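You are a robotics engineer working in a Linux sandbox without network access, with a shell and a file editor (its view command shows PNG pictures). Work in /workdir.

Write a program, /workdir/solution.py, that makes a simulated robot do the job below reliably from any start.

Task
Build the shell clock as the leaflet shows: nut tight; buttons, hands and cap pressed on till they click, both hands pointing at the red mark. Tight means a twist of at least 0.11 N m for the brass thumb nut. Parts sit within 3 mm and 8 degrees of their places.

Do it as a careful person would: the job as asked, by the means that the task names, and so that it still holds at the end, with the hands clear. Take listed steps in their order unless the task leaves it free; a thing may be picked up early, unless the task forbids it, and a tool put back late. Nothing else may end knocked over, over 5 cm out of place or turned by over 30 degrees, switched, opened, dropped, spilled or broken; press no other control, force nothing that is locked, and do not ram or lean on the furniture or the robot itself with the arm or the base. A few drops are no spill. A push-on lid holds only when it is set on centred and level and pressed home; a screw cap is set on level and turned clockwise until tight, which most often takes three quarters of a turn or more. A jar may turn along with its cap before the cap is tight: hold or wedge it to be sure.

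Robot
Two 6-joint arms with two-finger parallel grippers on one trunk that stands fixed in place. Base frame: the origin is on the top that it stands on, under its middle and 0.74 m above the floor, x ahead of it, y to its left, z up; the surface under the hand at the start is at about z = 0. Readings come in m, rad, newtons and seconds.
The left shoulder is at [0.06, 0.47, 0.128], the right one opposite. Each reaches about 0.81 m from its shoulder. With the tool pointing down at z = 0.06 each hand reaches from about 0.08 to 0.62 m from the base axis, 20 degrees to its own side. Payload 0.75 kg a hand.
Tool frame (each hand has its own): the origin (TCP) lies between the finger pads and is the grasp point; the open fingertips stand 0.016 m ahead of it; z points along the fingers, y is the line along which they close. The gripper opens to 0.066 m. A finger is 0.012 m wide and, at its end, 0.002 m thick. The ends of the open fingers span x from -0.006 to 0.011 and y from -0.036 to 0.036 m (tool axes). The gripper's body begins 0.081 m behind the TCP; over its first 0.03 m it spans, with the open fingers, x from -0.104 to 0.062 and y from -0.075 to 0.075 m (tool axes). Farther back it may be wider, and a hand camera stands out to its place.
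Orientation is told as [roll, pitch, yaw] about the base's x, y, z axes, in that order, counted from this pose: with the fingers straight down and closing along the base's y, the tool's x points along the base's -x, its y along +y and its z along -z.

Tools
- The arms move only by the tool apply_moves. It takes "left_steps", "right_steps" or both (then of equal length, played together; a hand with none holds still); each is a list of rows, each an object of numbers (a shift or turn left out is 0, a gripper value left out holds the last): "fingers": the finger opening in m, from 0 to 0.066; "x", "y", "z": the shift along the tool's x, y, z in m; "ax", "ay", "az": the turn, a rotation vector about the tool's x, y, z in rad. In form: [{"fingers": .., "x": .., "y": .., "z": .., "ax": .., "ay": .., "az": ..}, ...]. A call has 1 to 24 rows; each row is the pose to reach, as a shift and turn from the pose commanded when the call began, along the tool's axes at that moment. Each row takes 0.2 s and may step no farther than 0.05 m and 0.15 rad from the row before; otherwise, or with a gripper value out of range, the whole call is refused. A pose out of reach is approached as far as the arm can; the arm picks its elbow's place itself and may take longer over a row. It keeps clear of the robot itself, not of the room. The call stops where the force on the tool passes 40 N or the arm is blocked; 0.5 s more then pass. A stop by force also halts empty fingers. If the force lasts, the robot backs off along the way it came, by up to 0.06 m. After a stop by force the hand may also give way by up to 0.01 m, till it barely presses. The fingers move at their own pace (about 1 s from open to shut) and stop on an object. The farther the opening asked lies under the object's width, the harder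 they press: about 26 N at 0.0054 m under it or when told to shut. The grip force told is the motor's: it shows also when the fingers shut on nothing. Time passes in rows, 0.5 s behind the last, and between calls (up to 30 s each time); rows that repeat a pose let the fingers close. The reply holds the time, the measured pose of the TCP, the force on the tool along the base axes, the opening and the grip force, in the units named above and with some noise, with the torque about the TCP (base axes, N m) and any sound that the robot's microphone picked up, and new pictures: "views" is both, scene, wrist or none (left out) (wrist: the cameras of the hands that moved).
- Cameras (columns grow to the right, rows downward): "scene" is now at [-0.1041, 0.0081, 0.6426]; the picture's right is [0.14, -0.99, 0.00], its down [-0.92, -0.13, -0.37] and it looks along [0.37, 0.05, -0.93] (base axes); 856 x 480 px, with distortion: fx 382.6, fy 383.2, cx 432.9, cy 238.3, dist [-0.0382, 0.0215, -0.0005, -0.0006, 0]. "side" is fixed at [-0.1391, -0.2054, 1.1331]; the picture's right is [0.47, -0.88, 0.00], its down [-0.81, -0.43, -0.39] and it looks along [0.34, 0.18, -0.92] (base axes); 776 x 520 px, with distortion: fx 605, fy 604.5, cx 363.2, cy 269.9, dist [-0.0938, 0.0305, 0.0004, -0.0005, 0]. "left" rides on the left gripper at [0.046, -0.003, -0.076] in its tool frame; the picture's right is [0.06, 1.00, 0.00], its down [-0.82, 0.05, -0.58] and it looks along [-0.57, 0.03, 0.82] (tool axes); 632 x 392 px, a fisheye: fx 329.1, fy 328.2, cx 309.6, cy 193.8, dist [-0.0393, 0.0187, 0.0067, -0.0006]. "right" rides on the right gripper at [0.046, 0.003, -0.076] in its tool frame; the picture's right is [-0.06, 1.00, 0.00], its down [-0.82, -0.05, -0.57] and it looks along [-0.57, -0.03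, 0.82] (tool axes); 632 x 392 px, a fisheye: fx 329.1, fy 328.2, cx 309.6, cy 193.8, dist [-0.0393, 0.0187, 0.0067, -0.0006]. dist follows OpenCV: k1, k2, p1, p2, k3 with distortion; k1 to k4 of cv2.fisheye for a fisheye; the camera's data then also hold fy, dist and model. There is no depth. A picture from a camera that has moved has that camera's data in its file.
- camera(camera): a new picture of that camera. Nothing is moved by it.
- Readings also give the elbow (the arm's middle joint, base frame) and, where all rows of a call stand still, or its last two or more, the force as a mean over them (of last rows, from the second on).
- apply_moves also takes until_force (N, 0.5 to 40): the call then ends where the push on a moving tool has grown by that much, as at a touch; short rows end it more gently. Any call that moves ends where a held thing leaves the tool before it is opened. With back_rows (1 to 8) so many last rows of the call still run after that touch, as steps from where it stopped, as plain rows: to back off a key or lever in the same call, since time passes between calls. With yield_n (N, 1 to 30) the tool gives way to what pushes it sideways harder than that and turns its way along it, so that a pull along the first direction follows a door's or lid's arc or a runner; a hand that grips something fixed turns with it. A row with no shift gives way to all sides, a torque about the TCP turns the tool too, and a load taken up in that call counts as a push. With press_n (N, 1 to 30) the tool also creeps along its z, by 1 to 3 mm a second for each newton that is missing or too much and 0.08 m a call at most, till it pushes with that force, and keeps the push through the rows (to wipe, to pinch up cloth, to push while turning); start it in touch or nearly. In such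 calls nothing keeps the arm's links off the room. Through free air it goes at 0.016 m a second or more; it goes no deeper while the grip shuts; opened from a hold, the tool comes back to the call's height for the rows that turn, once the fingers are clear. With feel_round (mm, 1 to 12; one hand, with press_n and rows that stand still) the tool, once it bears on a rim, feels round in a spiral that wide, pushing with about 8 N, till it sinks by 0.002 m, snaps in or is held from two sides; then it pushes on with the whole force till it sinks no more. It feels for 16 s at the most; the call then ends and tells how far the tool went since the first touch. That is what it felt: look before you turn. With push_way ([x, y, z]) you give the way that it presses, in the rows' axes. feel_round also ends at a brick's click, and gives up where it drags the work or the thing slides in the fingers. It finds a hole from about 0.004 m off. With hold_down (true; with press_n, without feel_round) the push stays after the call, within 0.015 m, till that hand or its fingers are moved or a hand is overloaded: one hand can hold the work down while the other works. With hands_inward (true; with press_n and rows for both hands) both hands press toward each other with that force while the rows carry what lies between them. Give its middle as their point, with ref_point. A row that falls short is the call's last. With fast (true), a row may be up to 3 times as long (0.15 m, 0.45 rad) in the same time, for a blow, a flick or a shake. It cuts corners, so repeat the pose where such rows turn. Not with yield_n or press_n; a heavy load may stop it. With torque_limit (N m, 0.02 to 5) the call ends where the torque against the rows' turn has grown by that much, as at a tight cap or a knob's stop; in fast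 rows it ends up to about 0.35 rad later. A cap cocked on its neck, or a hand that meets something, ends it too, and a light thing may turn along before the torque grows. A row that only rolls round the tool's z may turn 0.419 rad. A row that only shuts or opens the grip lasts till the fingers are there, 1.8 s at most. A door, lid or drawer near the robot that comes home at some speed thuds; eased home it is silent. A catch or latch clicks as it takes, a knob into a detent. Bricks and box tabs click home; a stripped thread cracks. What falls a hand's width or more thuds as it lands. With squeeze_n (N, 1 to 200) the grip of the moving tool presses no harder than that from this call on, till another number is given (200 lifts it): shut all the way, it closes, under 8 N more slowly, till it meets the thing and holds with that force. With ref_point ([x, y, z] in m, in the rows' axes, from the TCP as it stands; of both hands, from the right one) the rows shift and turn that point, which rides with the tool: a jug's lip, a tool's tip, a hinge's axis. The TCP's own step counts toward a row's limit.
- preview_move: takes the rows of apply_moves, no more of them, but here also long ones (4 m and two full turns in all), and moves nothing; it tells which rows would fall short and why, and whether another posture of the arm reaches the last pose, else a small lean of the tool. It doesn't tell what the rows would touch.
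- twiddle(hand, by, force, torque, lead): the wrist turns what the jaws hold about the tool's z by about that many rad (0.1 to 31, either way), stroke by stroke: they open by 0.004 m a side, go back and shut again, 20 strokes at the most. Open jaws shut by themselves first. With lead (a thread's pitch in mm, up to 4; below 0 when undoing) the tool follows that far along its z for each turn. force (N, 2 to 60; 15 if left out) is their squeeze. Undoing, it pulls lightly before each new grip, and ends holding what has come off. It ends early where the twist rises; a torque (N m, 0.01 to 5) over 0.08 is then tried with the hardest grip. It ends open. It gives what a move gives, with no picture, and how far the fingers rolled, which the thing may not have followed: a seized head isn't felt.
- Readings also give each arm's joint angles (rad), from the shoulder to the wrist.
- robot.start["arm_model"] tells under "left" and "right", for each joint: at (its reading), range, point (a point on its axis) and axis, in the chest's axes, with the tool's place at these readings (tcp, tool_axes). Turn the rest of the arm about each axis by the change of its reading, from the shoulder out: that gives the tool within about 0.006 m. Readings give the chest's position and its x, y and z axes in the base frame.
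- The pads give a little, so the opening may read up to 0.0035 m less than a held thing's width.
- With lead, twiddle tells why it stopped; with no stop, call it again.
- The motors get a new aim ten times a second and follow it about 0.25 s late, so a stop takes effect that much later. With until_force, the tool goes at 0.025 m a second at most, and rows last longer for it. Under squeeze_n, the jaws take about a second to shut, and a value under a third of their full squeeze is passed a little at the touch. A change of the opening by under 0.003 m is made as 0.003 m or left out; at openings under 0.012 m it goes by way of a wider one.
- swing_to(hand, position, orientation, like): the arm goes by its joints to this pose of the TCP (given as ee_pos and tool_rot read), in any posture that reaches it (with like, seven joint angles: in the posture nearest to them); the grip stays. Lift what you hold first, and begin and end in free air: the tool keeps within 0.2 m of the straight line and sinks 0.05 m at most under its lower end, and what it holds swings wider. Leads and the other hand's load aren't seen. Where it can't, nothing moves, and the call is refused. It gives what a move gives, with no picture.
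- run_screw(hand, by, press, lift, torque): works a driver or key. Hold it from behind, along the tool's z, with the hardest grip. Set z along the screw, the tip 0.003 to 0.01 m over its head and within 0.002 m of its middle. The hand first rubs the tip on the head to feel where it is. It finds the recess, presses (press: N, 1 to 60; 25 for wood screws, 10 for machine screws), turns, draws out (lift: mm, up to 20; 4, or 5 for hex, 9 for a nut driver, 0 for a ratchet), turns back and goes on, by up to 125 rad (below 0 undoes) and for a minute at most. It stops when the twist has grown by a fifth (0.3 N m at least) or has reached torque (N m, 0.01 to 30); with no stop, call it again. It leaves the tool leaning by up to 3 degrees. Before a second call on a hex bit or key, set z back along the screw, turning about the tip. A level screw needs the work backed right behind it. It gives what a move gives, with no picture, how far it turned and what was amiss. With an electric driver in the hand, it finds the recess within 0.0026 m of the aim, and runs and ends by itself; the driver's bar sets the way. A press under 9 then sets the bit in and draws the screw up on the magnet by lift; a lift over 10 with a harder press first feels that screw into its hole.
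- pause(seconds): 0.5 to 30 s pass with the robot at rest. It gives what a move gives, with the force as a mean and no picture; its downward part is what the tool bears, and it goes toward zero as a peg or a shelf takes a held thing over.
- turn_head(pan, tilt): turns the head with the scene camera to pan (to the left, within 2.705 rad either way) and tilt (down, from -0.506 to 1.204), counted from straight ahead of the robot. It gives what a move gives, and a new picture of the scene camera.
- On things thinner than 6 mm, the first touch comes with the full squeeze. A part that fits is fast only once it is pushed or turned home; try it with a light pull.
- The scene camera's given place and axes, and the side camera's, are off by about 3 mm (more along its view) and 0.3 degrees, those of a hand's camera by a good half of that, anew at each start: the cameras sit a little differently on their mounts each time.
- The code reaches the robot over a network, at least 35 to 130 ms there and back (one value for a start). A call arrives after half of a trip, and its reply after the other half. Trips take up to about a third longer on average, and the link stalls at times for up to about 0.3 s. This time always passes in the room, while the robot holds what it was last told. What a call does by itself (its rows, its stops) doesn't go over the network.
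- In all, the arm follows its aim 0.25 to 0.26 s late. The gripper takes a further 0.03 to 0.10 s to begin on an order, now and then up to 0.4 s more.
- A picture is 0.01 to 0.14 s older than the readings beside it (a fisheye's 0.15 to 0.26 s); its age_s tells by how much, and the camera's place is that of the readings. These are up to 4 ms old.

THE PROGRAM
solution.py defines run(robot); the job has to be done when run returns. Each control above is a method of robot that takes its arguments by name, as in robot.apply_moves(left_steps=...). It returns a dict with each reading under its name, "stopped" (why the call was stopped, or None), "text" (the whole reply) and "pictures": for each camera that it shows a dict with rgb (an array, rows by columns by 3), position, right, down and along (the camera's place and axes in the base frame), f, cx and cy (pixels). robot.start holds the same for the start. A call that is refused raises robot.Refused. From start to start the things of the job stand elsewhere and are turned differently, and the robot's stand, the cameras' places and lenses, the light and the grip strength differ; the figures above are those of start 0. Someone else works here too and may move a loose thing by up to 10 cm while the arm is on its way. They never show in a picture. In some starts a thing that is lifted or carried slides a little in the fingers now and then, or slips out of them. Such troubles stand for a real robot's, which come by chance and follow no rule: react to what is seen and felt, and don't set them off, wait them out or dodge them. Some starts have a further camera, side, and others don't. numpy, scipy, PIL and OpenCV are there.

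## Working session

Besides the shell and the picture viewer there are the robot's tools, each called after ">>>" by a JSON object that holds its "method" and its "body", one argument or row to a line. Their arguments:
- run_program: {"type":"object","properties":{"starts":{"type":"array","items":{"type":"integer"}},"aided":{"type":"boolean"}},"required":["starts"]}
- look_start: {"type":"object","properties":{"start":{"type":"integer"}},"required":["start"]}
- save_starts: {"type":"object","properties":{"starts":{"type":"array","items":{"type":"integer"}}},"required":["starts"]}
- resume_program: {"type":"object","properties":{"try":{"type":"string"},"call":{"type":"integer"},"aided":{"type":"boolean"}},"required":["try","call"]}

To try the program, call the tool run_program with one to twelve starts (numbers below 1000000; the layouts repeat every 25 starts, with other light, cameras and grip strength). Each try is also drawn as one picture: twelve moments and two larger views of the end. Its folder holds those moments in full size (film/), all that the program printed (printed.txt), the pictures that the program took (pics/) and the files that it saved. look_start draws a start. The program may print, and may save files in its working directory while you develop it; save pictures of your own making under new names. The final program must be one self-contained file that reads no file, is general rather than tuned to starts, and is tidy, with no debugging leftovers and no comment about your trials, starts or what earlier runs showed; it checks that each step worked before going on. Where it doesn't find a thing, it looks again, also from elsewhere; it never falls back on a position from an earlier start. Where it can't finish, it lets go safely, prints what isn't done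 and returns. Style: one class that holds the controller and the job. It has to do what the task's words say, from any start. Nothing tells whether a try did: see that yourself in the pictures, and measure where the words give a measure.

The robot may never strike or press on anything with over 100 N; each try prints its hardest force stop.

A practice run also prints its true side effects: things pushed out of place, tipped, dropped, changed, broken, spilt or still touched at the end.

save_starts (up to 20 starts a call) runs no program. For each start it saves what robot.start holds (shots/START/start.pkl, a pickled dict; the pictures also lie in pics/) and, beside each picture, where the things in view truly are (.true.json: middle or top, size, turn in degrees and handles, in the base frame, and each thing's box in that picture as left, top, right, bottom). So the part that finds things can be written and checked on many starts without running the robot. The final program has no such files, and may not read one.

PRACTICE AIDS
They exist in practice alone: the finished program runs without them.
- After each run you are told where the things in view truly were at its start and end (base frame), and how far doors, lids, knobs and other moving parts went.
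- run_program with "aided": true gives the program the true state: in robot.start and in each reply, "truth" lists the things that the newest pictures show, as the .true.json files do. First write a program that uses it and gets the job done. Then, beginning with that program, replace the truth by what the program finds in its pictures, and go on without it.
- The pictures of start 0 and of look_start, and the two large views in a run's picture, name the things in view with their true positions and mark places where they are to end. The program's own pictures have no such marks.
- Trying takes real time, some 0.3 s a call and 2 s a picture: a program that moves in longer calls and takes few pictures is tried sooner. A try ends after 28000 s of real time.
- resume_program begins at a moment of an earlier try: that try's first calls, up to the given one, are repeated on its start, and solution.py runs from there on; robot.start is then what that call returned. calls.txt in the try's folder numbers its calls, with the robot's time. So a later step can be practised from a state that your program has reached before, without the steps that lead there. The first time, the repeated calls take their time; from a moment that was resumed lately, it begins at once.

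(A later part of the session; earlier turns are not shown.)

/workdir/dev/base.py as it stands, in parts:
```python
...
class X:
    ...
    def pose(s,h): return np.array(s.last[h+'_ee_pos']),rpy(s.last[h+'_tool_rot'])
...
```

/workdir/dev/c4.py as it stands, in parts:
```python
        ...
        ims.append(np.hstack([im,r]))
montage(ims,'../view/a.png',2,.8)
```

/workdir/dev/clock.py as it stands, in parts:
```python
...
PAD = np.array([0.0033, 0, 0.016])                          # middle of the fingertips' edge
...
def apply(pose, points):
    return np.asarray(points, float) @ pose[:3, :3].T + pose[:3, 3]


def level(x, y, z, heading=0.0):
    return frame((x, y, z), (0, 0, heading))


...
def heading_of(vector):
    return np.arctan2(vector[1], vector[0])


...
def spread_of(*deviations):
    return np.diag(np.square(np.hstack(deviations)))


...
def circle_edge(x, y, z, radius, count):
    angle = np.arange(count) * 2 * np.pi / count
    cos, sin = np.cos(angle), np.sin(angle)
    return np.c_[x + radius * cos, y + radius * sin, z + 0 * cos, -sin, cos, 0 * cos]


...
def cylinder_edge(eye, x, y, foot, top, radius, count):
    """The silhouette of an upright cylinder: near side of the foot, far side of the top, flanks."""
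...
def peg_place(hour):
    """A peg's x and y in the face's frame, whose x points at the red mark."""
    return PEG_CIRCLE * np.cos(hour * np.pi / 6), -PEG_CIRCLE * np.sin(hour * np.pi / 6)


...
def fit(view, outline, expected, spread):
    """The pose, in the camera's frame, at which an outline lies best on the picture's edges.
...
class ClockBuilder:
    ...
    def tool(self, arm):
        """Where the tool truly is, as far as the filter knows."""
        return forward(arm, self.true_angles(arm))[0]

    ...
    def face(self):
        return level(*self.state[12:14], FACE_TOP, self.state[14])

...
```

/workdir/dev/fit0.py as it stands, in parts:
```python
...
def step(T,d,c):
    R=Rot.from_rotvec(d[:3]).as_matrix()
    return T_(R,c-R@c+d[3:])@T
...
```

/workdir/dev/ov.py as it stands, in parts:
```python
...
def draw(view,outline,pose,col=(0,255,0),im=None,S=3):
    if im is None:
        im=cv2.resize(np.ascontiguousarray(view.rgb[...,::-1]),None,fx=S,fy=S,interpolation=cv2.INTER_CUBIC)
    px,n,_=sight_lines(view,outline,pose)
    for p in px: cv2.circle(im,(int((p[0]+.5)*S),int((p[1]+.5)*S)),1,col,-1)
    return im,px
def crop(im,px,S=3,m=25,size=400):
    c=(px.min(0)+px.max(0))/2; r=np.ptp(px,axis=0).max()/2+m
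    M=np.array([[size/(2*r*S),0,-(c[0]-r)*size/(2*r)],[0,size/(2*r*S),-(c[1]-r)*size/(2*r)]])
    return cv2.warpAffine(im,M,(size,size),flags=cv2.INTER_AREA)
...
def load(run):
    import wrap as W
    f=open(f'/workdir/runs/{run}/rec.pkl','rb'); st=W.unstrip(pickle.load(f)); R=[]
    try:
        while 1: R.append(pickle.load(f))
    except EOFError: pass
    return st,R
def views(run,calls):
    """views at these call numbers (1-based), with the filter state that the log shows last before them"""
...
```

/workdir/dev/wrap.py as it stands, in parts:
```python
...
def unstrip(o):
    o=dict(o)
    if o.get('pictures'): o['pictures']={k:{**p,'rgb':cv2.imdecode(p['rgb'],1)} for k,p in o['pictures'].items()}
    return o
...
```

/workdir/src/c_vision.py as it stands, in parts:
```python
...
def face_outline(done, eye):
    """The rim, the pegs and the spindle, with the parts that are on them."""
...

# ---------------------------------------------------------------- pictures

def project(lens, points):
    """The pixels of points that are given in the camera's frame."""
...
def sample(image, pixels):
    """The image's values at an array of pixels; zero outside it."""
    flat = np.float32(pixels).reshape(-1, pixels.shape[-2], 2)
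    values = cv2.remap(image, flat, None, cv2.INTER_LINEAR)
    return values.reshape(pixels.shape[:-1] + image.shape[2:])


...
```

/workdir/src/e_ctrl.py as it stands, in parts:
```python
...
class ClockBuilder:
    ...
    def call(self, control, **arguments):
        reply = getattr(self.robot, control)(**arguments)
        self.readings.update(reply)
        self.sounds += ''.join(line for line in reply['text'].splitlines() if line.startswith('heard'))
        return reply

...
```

```bash
cd /workdir/dev; cat > pic.py <<'E'
"""python pic.py run out cols scale call... : the pictures of these calls (log numbering)"""
import sys; from ov import *; import wrap as W
run,out,cols,scale=sys.argv[1],sys.argv[2],int(sys.argv[3]),float(sys.argv[4])
box=None; a=sys.argv[5:]
if ',' in a[0]: box=list(map(int,a[0].split(','))); a=a[1:]
st,R=load(run); ims=[]
for c in map(int,a):
    while not R[c-1][2].get('pictures'): c+=1
    for k,p in W.unstrip(R[c-1][2])['pictures'].items():
        im=p['rgb'][...,::-1]
        if box: im=im[box[1]:box[3],box[0]:box[2]]
        im=cv2.resize(np.ascontiguousarray(im),None,fx=scale,fy=scale,interpolation=cv2.INTER_CUBIC if scale>1 else cv2.INTER_AREA)
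        cv2.putText(im,str(c),(4,18),0,.6,(0,255,255),2); ims.append(im)
h=max(i.shape[0] for i in ims); w=max(i.shape[1] for i in ims); rows=-(-len(ims)//cols)
M=np.zeros((h*rows,w*cols,3),np.uint8)
for i,im in enumerate(ims): M[i//cols*h:i//cols*h+im.shape[0],i%cols*w:i%cols*w+im.shape[1]]=im
cv2.imwrite('/workdir/view/'+out,M)
E
python pic.py 011_start2 a.png 3 0.8 36 40 50 54 60 71
```

```text
(no output)
```

View /workdir/view/a.png

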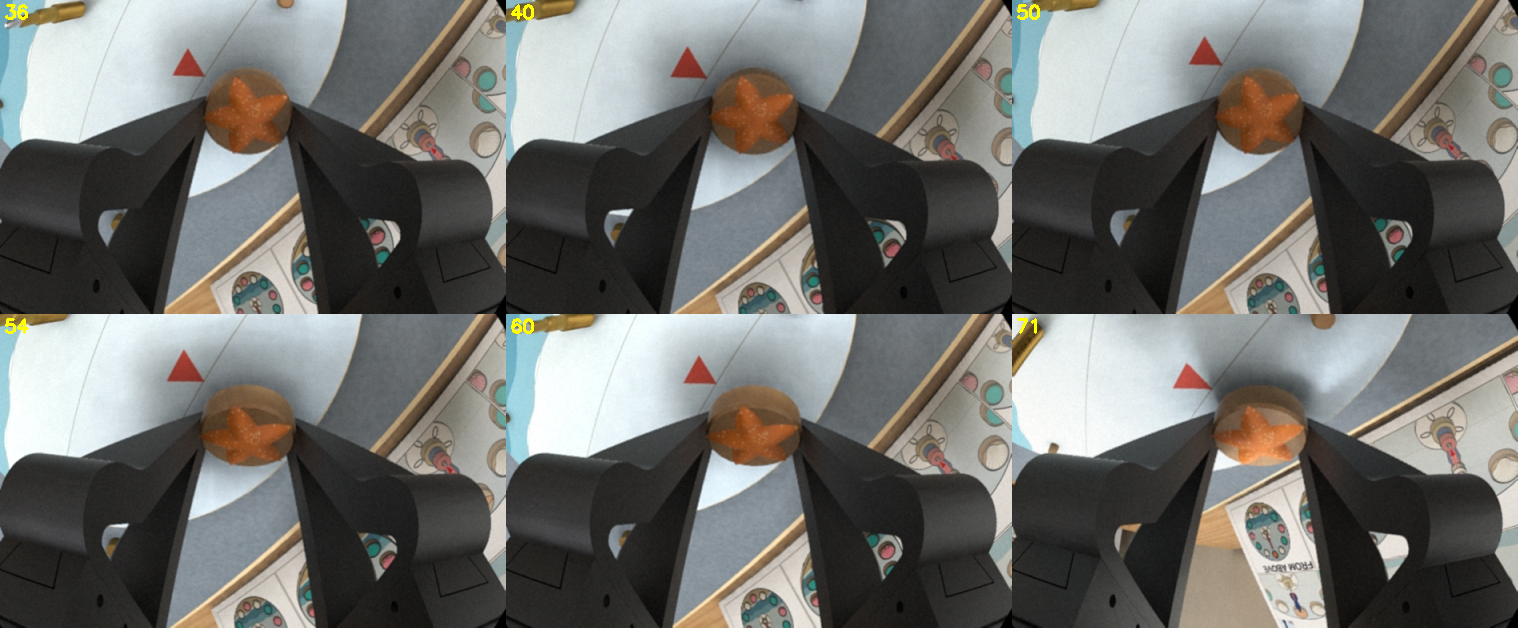

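```bash
cd /workdir; awk '$1>=156 && $1<=262' runs/011_start2/log.txt | grep -E "sight_held|TEXT|TRIAL|off" | sed -E 's/off \[[^]]*\] //; s/TRIAL scallop//' | cut -c1-200 | head -70; cd dev; python pic.py 011_start2 a.png 4 1.5 190,20,440,250 162 167 171 181 196 228 243 257
```

```text
 157 fit 67 sight_held 0.82 n54 [  0.6   0.3  -0.1  -3.9 -21.0   0.0]
 159 fit 68 sight_held 0.74 n54 [ 0.9  0.2 -0.9  1.6 -8.9  0.0]
 159   face [295.5  41.5  11.6] held-seat [   0.7    0.4   58.1   11.4  -12.4 -778.7]
 161 fit 70 sight_held 0.74 n54 [ 0.8  0.2 -0.7  0.6 -8.5  0.0]
 161   face [295.3  41.4  11.7] held-seat [  -2.2    4.5   39.1   18.2  -22.1 -781.9]
 163 fit 72 sight_held 0.77 n54 [  0.8   0.3  -0.6  -2.1 -21.4   0.0]
 163   face [295.2  41.4  11.1] held-seat [  -1.4    0.9   10.2   -6.5   13.1 -782.4]
 166 TEXT ['the left tool went since the first touch: [0.0028, -0.0032, -0.0061]', 'heard: snap', 'stopped in row 3 (left hand): it sank and bears again, or is held from two sides; the commanded pose 
 167 fit 74 sight_held 0.77 n54 [  0.8   0.3  -0.0  -7.4 -43.0   0.0]
 167   face [295.3  41.6  11.7] held-seat [   0.6   -0.8   -1.0  -10.0   17.7 -784.8]
 167  0 feel [-1.6 -0.3 10.2] [-2.9  0.1  4.8] [-2.9  0.2  4.6] [ 1.3 -0.0 -1.7] [11.0 16.8 -0.2] heard: snap seated [ 1.0 -0.2 -1.0]
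 168 TEXT ['heard: pop']
 171 fit 76 sight_held 0.74 n53 [ 0.8  0.2 -0.1  5.2 14.3 -0.0]
 171   face [294.3  43.1  14.0] held-seat [  -0.5   -2.8   10.7   29.3  -47.5 -787.1]
 173  1 direct [ 1.7 -2.4 10.7] [ 0.9 -2.4  4.7] [ 1.2 -2.8  3.3] [10.7 11.3]  seated None
 177 fit 78 sight_held 0.73 n52 [ 0.6  0.7  0.5  4.3 -4.6  0.0]
 177   face [294.1  43.1  15.0] held-seat [   2.5    1.1   12.6  -12.3   14.1 -786.2]
 181 fit 80 sight_held 0.83 n49 [  0.3   0.3   1.9  -4.6 -20.4   0.0]
 181   face [294.1  43.1  14.8] held-seat [   0.9    3.7    4.6   -1.2    8.9 -785.2]
 181  2 direct [ 1.0  2.6 12.6] [-2.8  3.5  4.5] [-2.2  3.8  3.3] [ 7.8 13.0]  seated [-2.0  3.3  4.6]
 184 fit 82 sight_held 0.79 n50 [  0.4   0.2   1.9  -4.7 -22.8   0.0]
 184   face [294.0  43.4  13.9] held-seat [  -2.8    5.7   36.8   20.5  -31.5 -786.3]
 186 fit 84 sight_held 0.83 n49 [  0.3   0.3   2.1  -2.5 -22.7   0.0]
 186   face [294.0  43.5  13.7] held-seat [  -1.3   -0.6   11.7    0.7   -7.4 -786.5]
 189  3 wiggle [-0.5 -1.4 11.7] [-0.4 -1.4  4.5] [-0.3 -1.4  4.4] [ 0.0 -1.6  4.2] [ 7.1 14.5 14.1]  seated None
 192 fit 86 sight_held 0.81 n50 [  0.2   0.4   2.4  -3.1 -30.1   0.0]
 192   face [293.7  43.5  15.0] held-seat [   0.2   -1.1   12.0   -6.5   -0.8 -788.7]
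 196 fit 88 sight_held 0.86 n49 [  0.3   0.4   2.4  -3.7 -27.8   0.0]
 196   face [294.0  43.3  12.8] held-seat [   0.2   -0.8    1.6    0.9   -4.3 -788.1]
 196  4 direct [ 0.9 -0.7 12.0] [ 0.8 -0.3  2.2] [ 1.1 -0.3  1.9] [ 2.1 11.7]  seated [ 0.7 -0.4  1.6]
 201 fit 90 sight_held 0.81 n50 [  0.2   0.4   2.5  -4.3 -28.6   0.0]
 201   face [292.9  47.1  36.5] held-seat [   3.6   -5.6   12.9   -2.1    2.2 -808.3]
 203  5 direct [ 6.5 -1.4 12.9] [ 1.3 -0.9  3.3] [ 1.3 -0.5  1.8] [2.1 8.0]  seated None
 206 fit 92 sight_held 0.78 n50 [  0.3   0.4   2.4  -3.9 -28.9   0.0]
 206   face [291.1  50.4  55.1] held-seat [  -0.0    0.8   37.6   15.1  -26.0 -804.5]
 209 fit 94 sight_held 0.75 n50 [  0.2   0.4   2.5  -3.6 -20.0   0.0]
 209   face [291.3  50.4  55.7] held-seat [   2.1   -0.4   11.2    6.5   -6.4 -787.5]
 212 TEXT ['the left tool went since the first touch: [0.0001, -0.0006, -0.0003]']
 212  6 feel [ 1.7  1.2 11.2] [0.7 1.5 4.7] [0.8 1.4 4.7] [1.6 1.2 4.4] [10.1 16.5  8.6]  seated None
 217 fit 96 sight_held 0.74 n48 [ 0.1  0.4  3.0  1.5  4.0 -0.0]
 217   face [291.4  50.2  54.6] held-seat [   1.3    0.8   12.4   13.5  -16.6 -784.4]
 220  7 wiggle [ 0.4  1.5 12.4] [0.0 1.7 4.8] [0.1 1.7 4.8] [0.4 1.6 4.7] [ 9.9 16.1 14.9]  seated None
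 224 fit 98 sight_held 0.79 n49 [  0.2   0.4   3.0  -4.7 -24.1   0.0]
 224   face [291.4  50.1  54.2] held-seat [   2.0   -2.1   11.4  -13.6   19.1 -787.6]
 227 TEXT ['the left tool went since the first touch: [0.0017, -0.0029, -0.0023]']
 228 fit 100 sight_held 0.82 n49 [  0.1   0.4   3.4  -4.6 -30.8   0.0]
 228   face [291.7  50.1  53.9] held-seat [   1.0   -1.0    2.7    2.8  -12.3 -789.9]
 228  8 feel [ 2.9 -0.0 11.4] [-1.5  1.3  4.4] [-1.2  1.2  4.4] [1.9 0.2 2.1] [ 8.6 17.2  8.2]  seated [1.4 0.0 2.7]
 232 fit 102 sight_held 0.77 n48 [  0.1   0.4   3.3  -2.0 -22.6   0.0]
 232   face [291.4  50.7  52.9] held-seat [  -2.9    4.9   35.1   21.6  -43.5 -788.5]
 234 fit 104 sight_held 0.80 n48 [  0.1   0.4   3.3  -1.3 -24.6   0.0]
 234   face [291.5  50.4  52.9] held-seat [   2.0    0.5   12.3   -1.0   -1.1 -787.1]
 236  9 direct [ 1.0  1.8 12.3] [1.0 1.7 4.3] [1.2 1.7 4.2] [11.5 16.0]  seated None
 239 fit 106 sight_held 0.81 n49 [  0.1   0.4   3.3  -1.3 -27.2   0.0]
 239   face [291.2  50.6  51.9] held-seat [   0.5    1.2   11.8   -0.6   -0.8 -784.9]
 243 fit 108 sight_held 0.82 n48 [  0.0   0.4   3.9  -5.0 -35.2   0.0]
 243   face [291.2  50.1  51.9] held-seat [   0.2    2.1    4.7   -3.4    6.8 -784.5]
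 243  10 direct [-0.5  1.2 11.8] [-1.1  1.2  4.3] [-1.0  1.3  4.2] [ 8.7 16.4]  seated [-1.4  1.7  4.7]
 246 fit 110 sight_held 0.82 n49 [  0.0   0.4   4.0  -7.5 -39.6   0.0]
 246   face [291.1  50.4  51.4] held-seat [  -0.5   -0.2   11.3   -0.3    4.6 -785.5]
 248  11 direct [-0.2 -0.5 11.3] [-0.5 -0.5  5.0] [ 0.8 -0.3  3.4] [10.2 10.7]  seated None
 251 fit 112 sight_held 0.81 n48 [  0.1   0.4   3.9  -4.3 -32.0   0.0]
 251   face [290.8  51.8  59.6] held-seat [  -2.7    4.1   35.9   28.3  -47.5 -793.3]
 253 fit 114 sight_held 0.80 n48 [  0.0   0.4   4.0  -4.0 -29.9   0.0]
 253   face [290.7  51.7  58.9] held-seat [  -0.7   -0.1   12.7   -0.2   -3.6 -787.7]
 257 fit 116 sight_held 0.85 n49 [  0.0   0.4   4.0  -8.9 -42.7   0.0]
 257   face [290.8  51.6  58.9] held-seat [   0.1   -0.5    3.0   -9.4   14.1 -787.2]
 257  12 direct [-0.5 -0.6 12.7] [ 0.7 -0.3  3.4] [ 0.7 -0.4  3.3] [ 7.0 14.6]  seated [ 0.4 -0.2  3.0]
 260 fit 118 sight_held 0.82 n49 [  0.0   0.4   4.1  -8.2 -38.6   0.0]
 260   face [289.8  54.1  69.6] held-seat [   1.6   -2.2   10.7    5.0   -6.6 -798.7]
```

View /workdir/view/a.png

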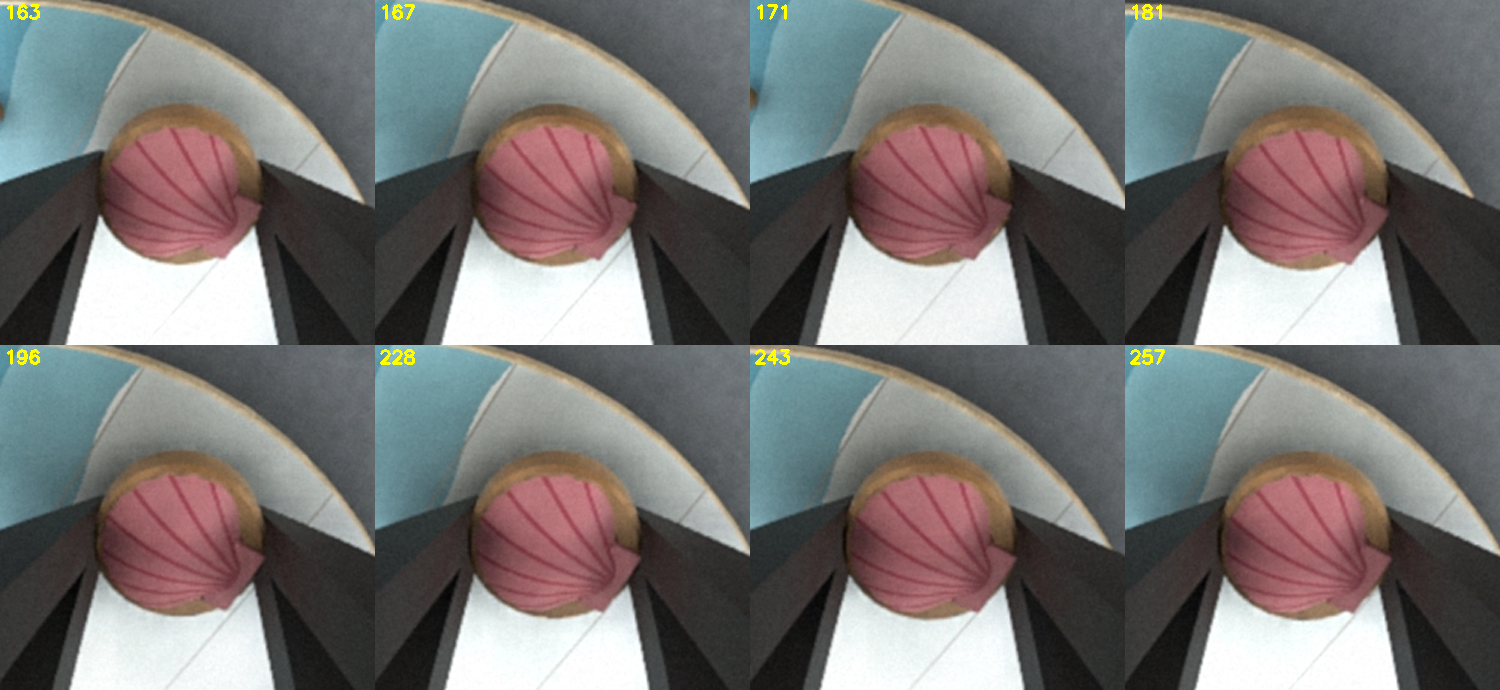

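```bash
cd /workdir/dev; grep -E "sight_face|STEP" ../runs/009_start2/log.txt | awk '{printf "%s:%s:%s ", $1,$5,$6; if ($2=="STEP") print $0}' | cut -c1-200 | head -30; cat > m1.py <<'E'
from ov import *
# polar unwrap of the rim, for some views
V=views('011_start2',[7,9,31,159,163])
ims=[]
for c,v in V.items():
    f=fit(v,lambda e:face_outline([],e),inv(v.pose)@v.face,spread_of([.001]*3,[.005]*3))
    a,r=np.meshgrid(np.linspace(0,2*np.pi,1500),np.arange(.110,.120,.0001))
    px=project(v.lens,apply(f.pose,np.dstack([r*np.cos(a),r*np.sin(a),0*r])))
    im=sample(np.ascontiguousarray(v.rgb[...,::-1]),px); im[50,::6]=(0,255,0); cv2.putText(im,str(c),(3,15),0,.5,(0,255,255),1)
    e=inv(f.pose)[:3,3]; cv2.circle(im,(int(heading_of(e)%(2*np.pi)/2/np.pi*1500),90),4,(0,0,255),-1); print(c,f.score,e,norm(e[:2]))
    ims.append(im)
cv2.imwrite('../view/a.png',np.vstack(ims))
E
grep -E "sight_face" ../runs/011_start2/log.txt | head -5; python m1.py
```

```text
8:0.86:n199 10:0.86:n197 13:0.89:n284 15:0.90:n274 29:0.91:n109 34:0.98:n24 40:True:   40 STEP ('starfish', 12) True
54:0.86:n148 56:0.76:n90 59:0.78:n90 65:True:   65 STEP ('scallop', 3) True
79:0.86:n179 84:0.87:n161 87:0.87:n158 91:True:   91 STEP ('washer', None) True
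106:0.89:n165 112:0.87:n188 116:None):True  116 STEP ('sand dollar', None) True
   8 fit 2 sight_face 0.85 n197 [ -3.0   5.7  -2.2  15.0 -14.2   5.5]
  10 fit 3 sight_face 0.87 n198 [-0.2 -0.5 -0.2 -1.9 -1.5  1.9]
  13 fit 5 sight_face 0.89 n285 [ -5.6   9.4   1.2  31.3   0.6 -12.7]
  15 fit 6 sight_face 0.89 n273 [ 0.0  0.7 -0.1  2.0 -2.4  0.9]
  31 fit 11 sight_face 0.91 n102 [ 0.1 -0.5 -0.2  0.3  0.5 -3.5]
31 0.7791877191331076 [0.1 0.0 0.2] 0.07299439330062349
159 0.8569077199498253 [-0.0  0.1  0.2] 0.12696908973181717
163 0.7615591938678781 [-0.0  0.1  0.1] 0.12976462807900133
```

```bash
cd /workdir/dev; sed -i 's/\[7,9,31,159,163\]/[8,10,13,15,31,159,163]/' m1.py; python m1.py
```

```text
8 0.8497825280636793 [0.0 0.0 0.2] 0.046143201307171824
10 0.8738430027337722 [-0.0  0.0  0.2] 0.04365812149282654
13 0.8919832520097992 [-0.1 -0.1  0.2] 0.1100324853070747
15 0.8901961046225207 [-0.0 -0.1  0.2] 0.10929808544168862
31 0.7791877191331076 [0.1 0.0 0.2] 0.07299439330062349
159 0.8569077199498253 [-0.0  0.1  0.2] 0.12696908973181717
163 0.7615591938678781 [-0.0  0.1  0.1] 0.12976462807900133
```

View /workdir/view/a.png

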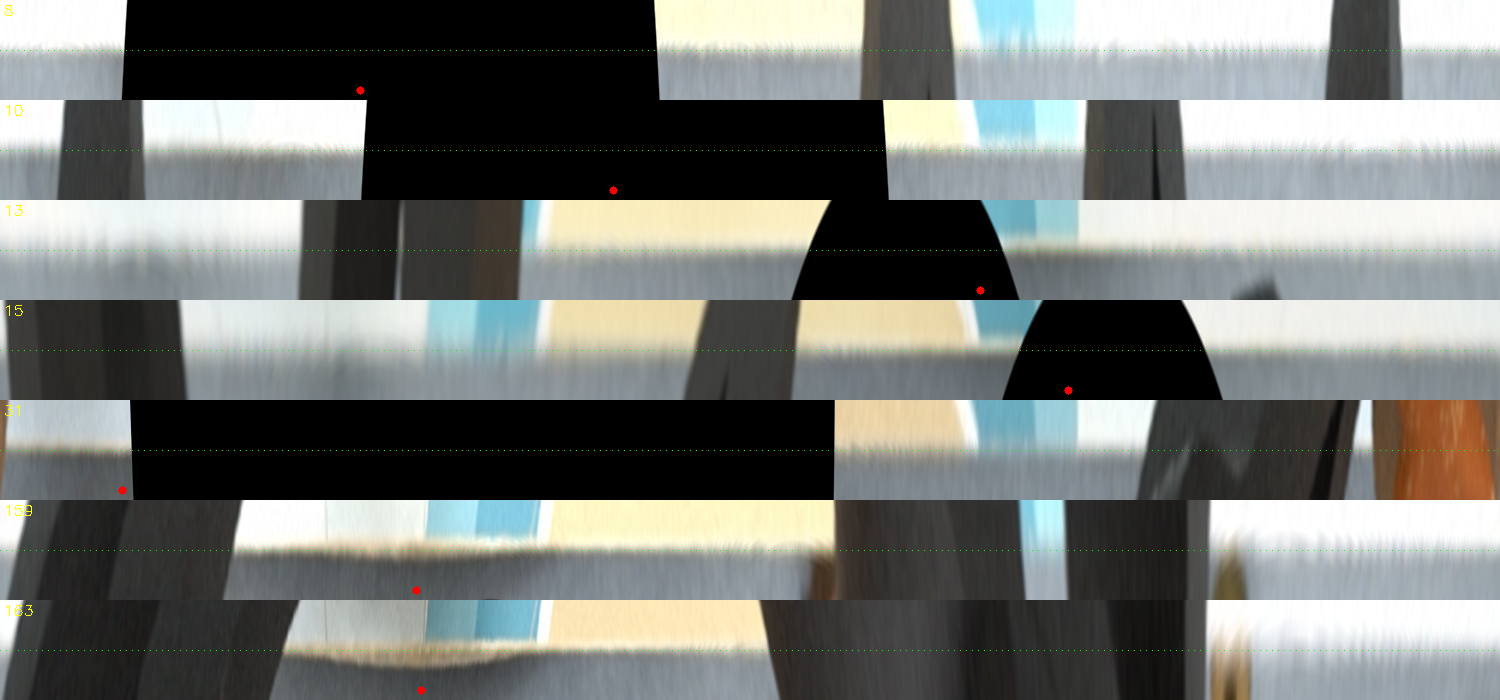

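```bash
cd /workdir/dev; cat > m2.py <<'E'
from ov import *
import clock
np.set_printoptions(precision=2,suppress=True,linewidth=200)
ims=[]
for run,calls in (('009_start2',[54,79,84,87,106,112]),('009_start0',range(41,130))):
  V=views(run,list(calls))
  for c,v in V.items():
    f=fit(v,lambda e:np.vstack([cylinder_edge(e,0,0,-.01,0,.1148,180),face_outline([],e)[180:]]),inv(v.pose)@v.face,spread_of([.001]*3,[.005]*3))
    if f.score<.6 or f.count<120: continue
    for kind,h in (('starfish',12),('scallop',3)):
        seat=f.pose@level(*peg_place(h),0)
        g=fit(v,partial(part_outline,kind),seat,spread_of([.002]*3,[.001]*3))
        if g.score>.6 and g.count>45:
            e=inv(seat)[:3,3]; print(run,c,kind,'%.2f n%d'%(g.score,g.count),g.step[:3]*1000,'eye',e*1000,'scale %.3f'%(norm(g.pose[:3,3])/norm(seat[:3,3])))
            im,px=draw(v,partial(part_outline,kind),seat,(0,255,0),S=6); ims.append(crop(im,px,S=6,m=8,size=370))
ims=ims[:8]+[0*ims[0]]*(8-len(ims[:8]))
cv2.imwrite('../view/a.png',np.vstack([np.hstack(ims[:4]),np.hstack(ims[4:])]))
E
python m2.py; python - <<'E'
import json,glob
d=json.load(open(glob.glob('/workdir/shots/2/pics/*scene.true.json')[0]))
for t in (d if isinstance(d,list) else d['things']):
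    print({k:v for k,v in t.items() if k in('name','size')},end=' ')
E
```

```text
009_start2 54 starfish 0.88 n83 [ 3.4  1.0 -3.2] eye [-118.1  -43.7  158.1] scale 1.023
009_start0 45 starfish 0.78 n56 [-0.1  0.7 10.2] eye [ 38.9  17.1 106.5] scale 0.917
{'name': 'clock face', 'size': [0.23, 0.23, 0.074]} {'name': 'cork washer', 'size': [0.028, 0.028, 0.004]} {'name': 'drilled sand dollar', 'size': [0.054, 0.054, 0.007]} {'name': 'starfish button', 'size': [0.032, 0.032, 0.013]} {'name': 'scallop button', 'size': [0.032, 0.032, 0.016]} {'name': 'scallop button', 'size': [0.032, 0.032, 0.016]} {'name': 'scallop button', 'size': [0.032, 0.032, 0.016]} {'name': 'cockle button', 'size': [0.032, 0.032, 0.018]} {'name': 'cockle button', 'size': [0.032, 0.032, 0.018]} {'name': 'cockle button', 'size': [0.032, 0.032, 0.018]} {'name': 'cockle button', 'size': [0.032, 0.032, 0.018]} {'name': 'sea glass button', 'size': [0.032, 0.032, 0.017]} {'name': 'sea glass button', 'size': [0.032, 0.032, 0.017]} {'name': 'sea glass button', 'size': [0.032, 0.032, 0.017]} {'name': 'sea glass button', 'size': [0.032, 0.032, 0.017]} {'name': 'brass thumb nut', 'size': [0.025, 0.025, 0.008]} 
```

View /workdir/view/a.png

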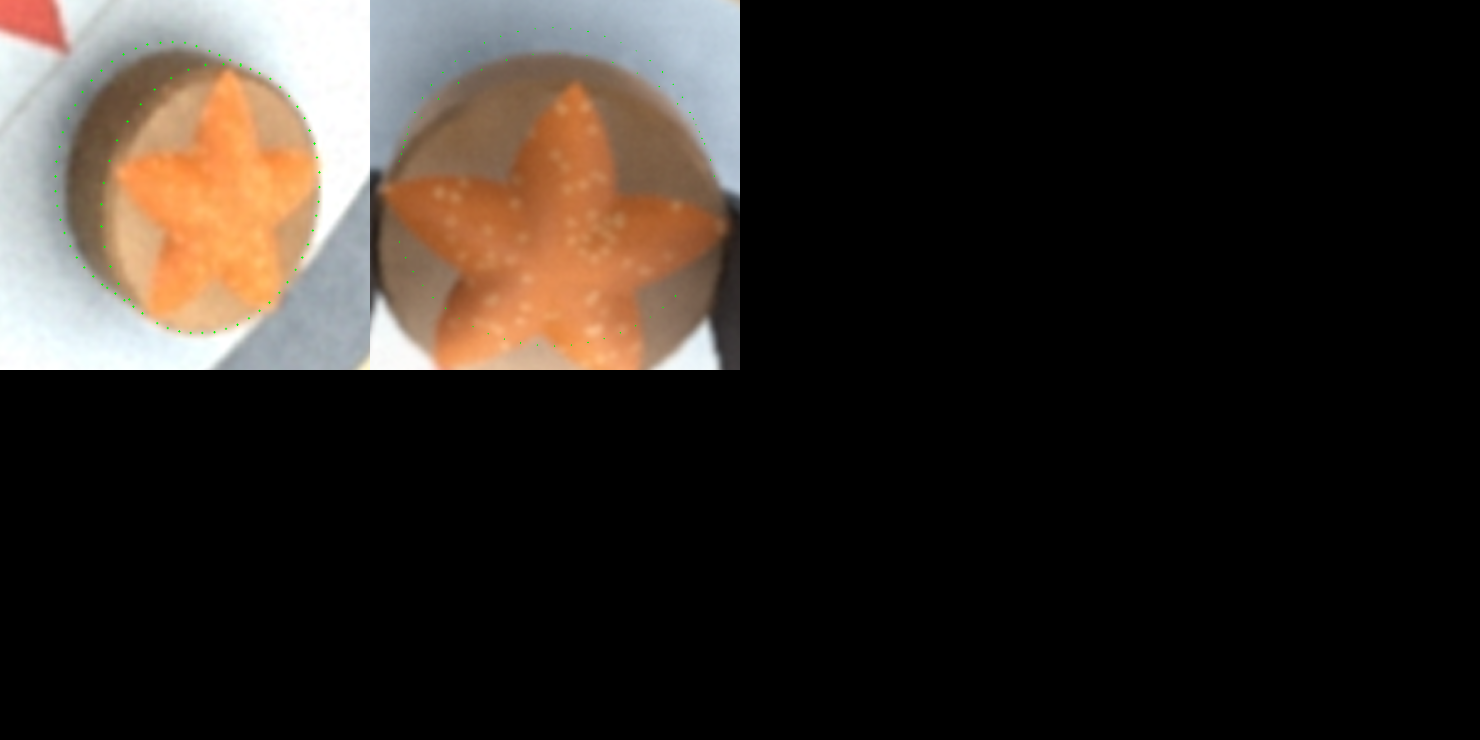

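```bash
cd /workdir/dev; cat > m3.py <<'E'
from ov import *
import clock,re
np.set_printoptions(precision=2,suppress=True,linewidth=200,floatmode='fixed')
def outl(b,R,rim,eye):
    r=circle_edge(0,0,.010-(b if rim==1 else 0),R-(b if rim==2 else 0),40)
    e=[cylinder_edge(eye,0,0,b,.010-b,R,56)]
    if rim: e.append(r[(r[:, :2] @ eye[:2] / R - R) * .01 > 0.0008 * eye[2]])
    return np.vstack(e)
ims=[]
for run,hour,calls in (('011_start2',12,[40]),('011_start2',3,[167,181,196,228,243,257]),('011_start0',12,[40,52,66,80,93,109,123]),('011_start0',3,[162])):
  V=views(run,calls)
  for c,v in V.items():
    seat=v.face@level(*peg_place(hour),0); tool=v.pose@inv(v.mount)
    out=[]
    for b,R,rim in((0,.016,1),(.001,.016,0),(.001,.016,1),(.001,.016,2)):
        g0=inv(v.pose)@level(*apply(tool,PAD)[:2],apply(tool,PAD)[2]-.002,heading_of(-tool[:3,0]))
        g=fit(v,partial(outl,b,R,rim),g0,spread_of([.002]*3,[.01]*3))
        out.append('%.2f %s'%(g.score,(v.pose@g.pose-seat)[:3,3]@level(0,0,0,heading_of(-tool[:3,0]))[:3,:3]*1000))
        if rim==0 and c in(40,167,162,52):
            im,px=draw(v,partial(outl,b,R,1),g.pose,(0,255,0),S=6); ims.append(crop(im,px,S=6,m=8,size=370))
    print(run,c,*out)
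cv2.imwrite('../view/a.png',np.hstack(ims[:4]))
E
python m3.py
```

```text
011_start2 40 0.86 [ 1.5  0.3 -1.5] 0.91 [1.0 0.2 0.3] 0.89 [0.9 0.2 0.3] 0.74 [1.0 0.2 0.3]
011_start2 167 0.79 [-153.1   89.2   -1.1] 0.91 [-153.7   89.1    0.8] 0.87 [-153.7   89.1    0.8] 0.79 [-153.7   89.2    0.8]
011_start2 181 0.82 [-157.0   91.7    4.8] 0.91 [-157.6   91.7    6.6] 0.86 [-157.6   91.6    6.6] 0.71 [-157.6   91.7    6.6]
011_start2 196 0.89 [-153.5   88.5    1.5] 0.96 [-154.2   88.5    3.4] 0.90 [-154.2   88.5    3.5] 0.74 [-154.2   88.5    3.4]
011_start2 228 0.80 [-152.9   88.8    2.5] 0.92 [-153.6   88.8    4.5] 0.84 [-153.6   88.8    4.5] 0.72 [-153.6   88.8    4.5]
011_start2 243 0.80 [-155.7   90.6    4.7] 0.94 [-156.4   90.5    6.6] 0.85 [-156.4   90.5    6.6] 0.75 [-156.4   90.5    6.6]
011_start2 257 0.83 [-153.8   88.8    3.0] 0.93 [-154.5   88.7    4.9] 0.87 [-154.5   88.7    5.0] 0.74 [-154.5   88.7    5.0]
011_start0 40 0.70 [-2.8 -1.1  3.6] 0.88 [-3.6 -1.1  5.6] 0.69 [-3.6 -1.1  5.6] 0.68 [-3.6 -1.1  5.6]
011_start0 52 0.71 [-0.9  1.6  3.5] 0.90 [-1.7  1.5  5.6] 0.72 [-1.7  1.5  5.6] 0.70 [-1.7  1.5  5.6]
011_start0 66 0.71 [-2.0 -0.5  3.8] 0.90 [-2.8 -0.6  5.7] 0.72 [-2.8 -0.6  5.7] 0.69 [-2.8 -0.6  5.7]
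011_start0 80 0.72 [-1.2  2.1  4.0] 0.89 [-2.0  2.1  5.9] 0.72 [-2.0  2.1  5.9] 0.69 [-2.0  2.0  5.9]
011_start0 93 0.70 [ 1.3 -0.2  4.5] 0.88 [ 0.5 -0.2  6.4] 0.69 [ 0.5 -0.2  6.4] 0.68 [ 0.5 -0.2  6.4]
011_start0 109 0.70 [-3.7 -0.2  4.0] 0.88 [-4.4 -0.3  5.9] 0.70 [-4.4 -0.3  6.0] 0.68 [-4.4 -0.3  6.0]
011_start0 123 0.70 [-1.6 -0.2  4.0] 0.89 [-2.4 -0.4  5.9] 0.71 [-2.4 -0.4  6.0] 0.68 [-2.4 -0.4  5.9]
011_start0 162 0.91 [-171.0   47.1   -1.9] 0.95 [-171.4   47.0   -0.4] 0.93 [-171.4   47.0   -0.4] 0.83 [-171.4   47.0   -0.4]
```

View /workdir/view/a.png

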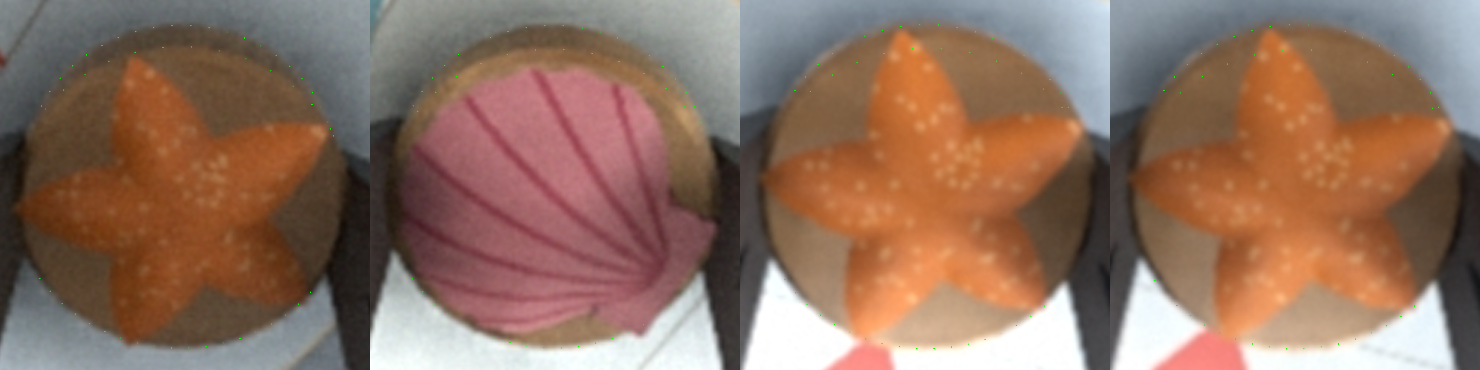

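```bash
cd /workdir; awk '$1>=24 && $1<=130' runs/011_start0/log.txt | grep -E "sight_face|TEXT|off|PLAN" | sed -E 's/fit [0-9]+ //' | cut -c1-170 | awk 'NR<=14 || ($1>=84 && $1<=97)'; grep PLAN runs/011_start0/log.txt; cd dev; python pic.py 011_start0 a.png 2 1.1 31 33 90 93
```

```text
  31 sight_face 0.83 n164 [-0.6 -1.7  0.3  1.2  0.3 -2.9]
  31   off [ 24.2   9.4 -16.2 -73.9   8.4 -14.0] face [ 183.0   27.8 1575.6] held-seat [    3.8     2.9    60.0    24.0     8.3 -2083.9]
  33 sight_face 0.78 n162 [ 0.2 -0.2 -0.1  0.6  1.1 -1.8]
  33   off [ 24.4  10.2 -17.7 -74.8   9.7 -14.1] face [ 183.3   27.8 1573.2] held-seat [    3.7     3.0    45.8    -7.5    -0.9 -2087.1]
  36 sight_face 0.69 n144 [-0.4 -0.3  0.0 -0.5  1.6  0.5]
  36   off [ 24.8   9.8 -17.3 -74.8  10.9 -13.4] face [ 183.3   27.8 1573.9] held-seat [    0.7     2.4    13.2     2.5     0.8 -2098.0]
  40 sight_face 0.65 n104 [-1.0  0.1  0.5  0.7 -1.0  5.0]
  40   off [ 24.0  12.1 -19.1 -75.0  10.1 -14.5] face [ 183.7   26.3 1578.5] held-seat [    2.4     1.8     3.6   -12.0    -9.0 -2103.0]
  43 sight_face 0.71 n133 [ 1.0 -0.2  0.1 -0.4  2.0 -4.7]
  43   off [ 24.3  11.9 -19.0 -75.4  11.3 -14.4] face [ 183.8   27.6 1573.5] held-seat [   -1.3     2.5    11.4    -6.3     1.4 -2092.5]
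  48 sight_face 0.69 n132 [ 0.2 -0.0 -0.5  0.1  0.5 -1.0]
  48   off [ 24.5  11.4 -19.5 -75.6  12.3 -14.1] face [ 183.8   27.8 1572.4] held-seat [    0.6    -1.1    12.8    -4.1    -1.7 -2093.5]
  52 sight_face 0.71 n126 [-1.2  0.2 -0.3  0.6 -2.1  4.7]
  52   off [ 24.4  11.1 -19.5 -75.4  11.3 -14.1] face [ 183.7   26.4 1577.3] held-seat [    1.2    -1.4     3.4    -0.3     0.4 -2102.4]
  89 sight_face 0.70 n139 [-0.1  0.1 -0.3 -0.1  0.2 -0.6]
  89   off [ 26.0   9.3 -17.6 -76.7  13.2 -10.2] face [ 183.1   28.1 1574.0] held-seat [   -2.1     0.1    12.5    -3.2    -2.4 -2093.6]
  92 TEXT ['the left tool went since the first touch: [-0.0001, -0.0001, 0.0]']
  93 sight_face 0.69 n131 [-0.4 -0.3  0.0 -0.8  0.7  0.5]
  93   off [ 26.1   9.2 -17.4 -76.4  13.6 -10.1] face [ 183.3   27.8 1574.7] held-seat [   -1.3    -0.2     4.4    -4.0    -2.3 -2108.6]
  97 sight_face 0.78 n149 [ 0.3  0.3  0.0  1.0 -1.3  2.1]
  97   off [ 26.6   8.6 -16.4 -76.7  12.3  -8.9] face [ 182.9   28.0 1577.4] held-seat [    5.2    -0.3    39.2   -33.1   -12.0 -2098.0]
  18 PLAN ('starfish', 12) t=32 left cost 0.9 at [196.6 342.7  12.0] turn 315 tilt 0 spot None cpu 0.0
 139 PLAN ('scallop', 9) t=254 left cost 3.2 at [361.6 173.8  12.0] turn 285 tilt 0 spot None cpu 0.5
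```

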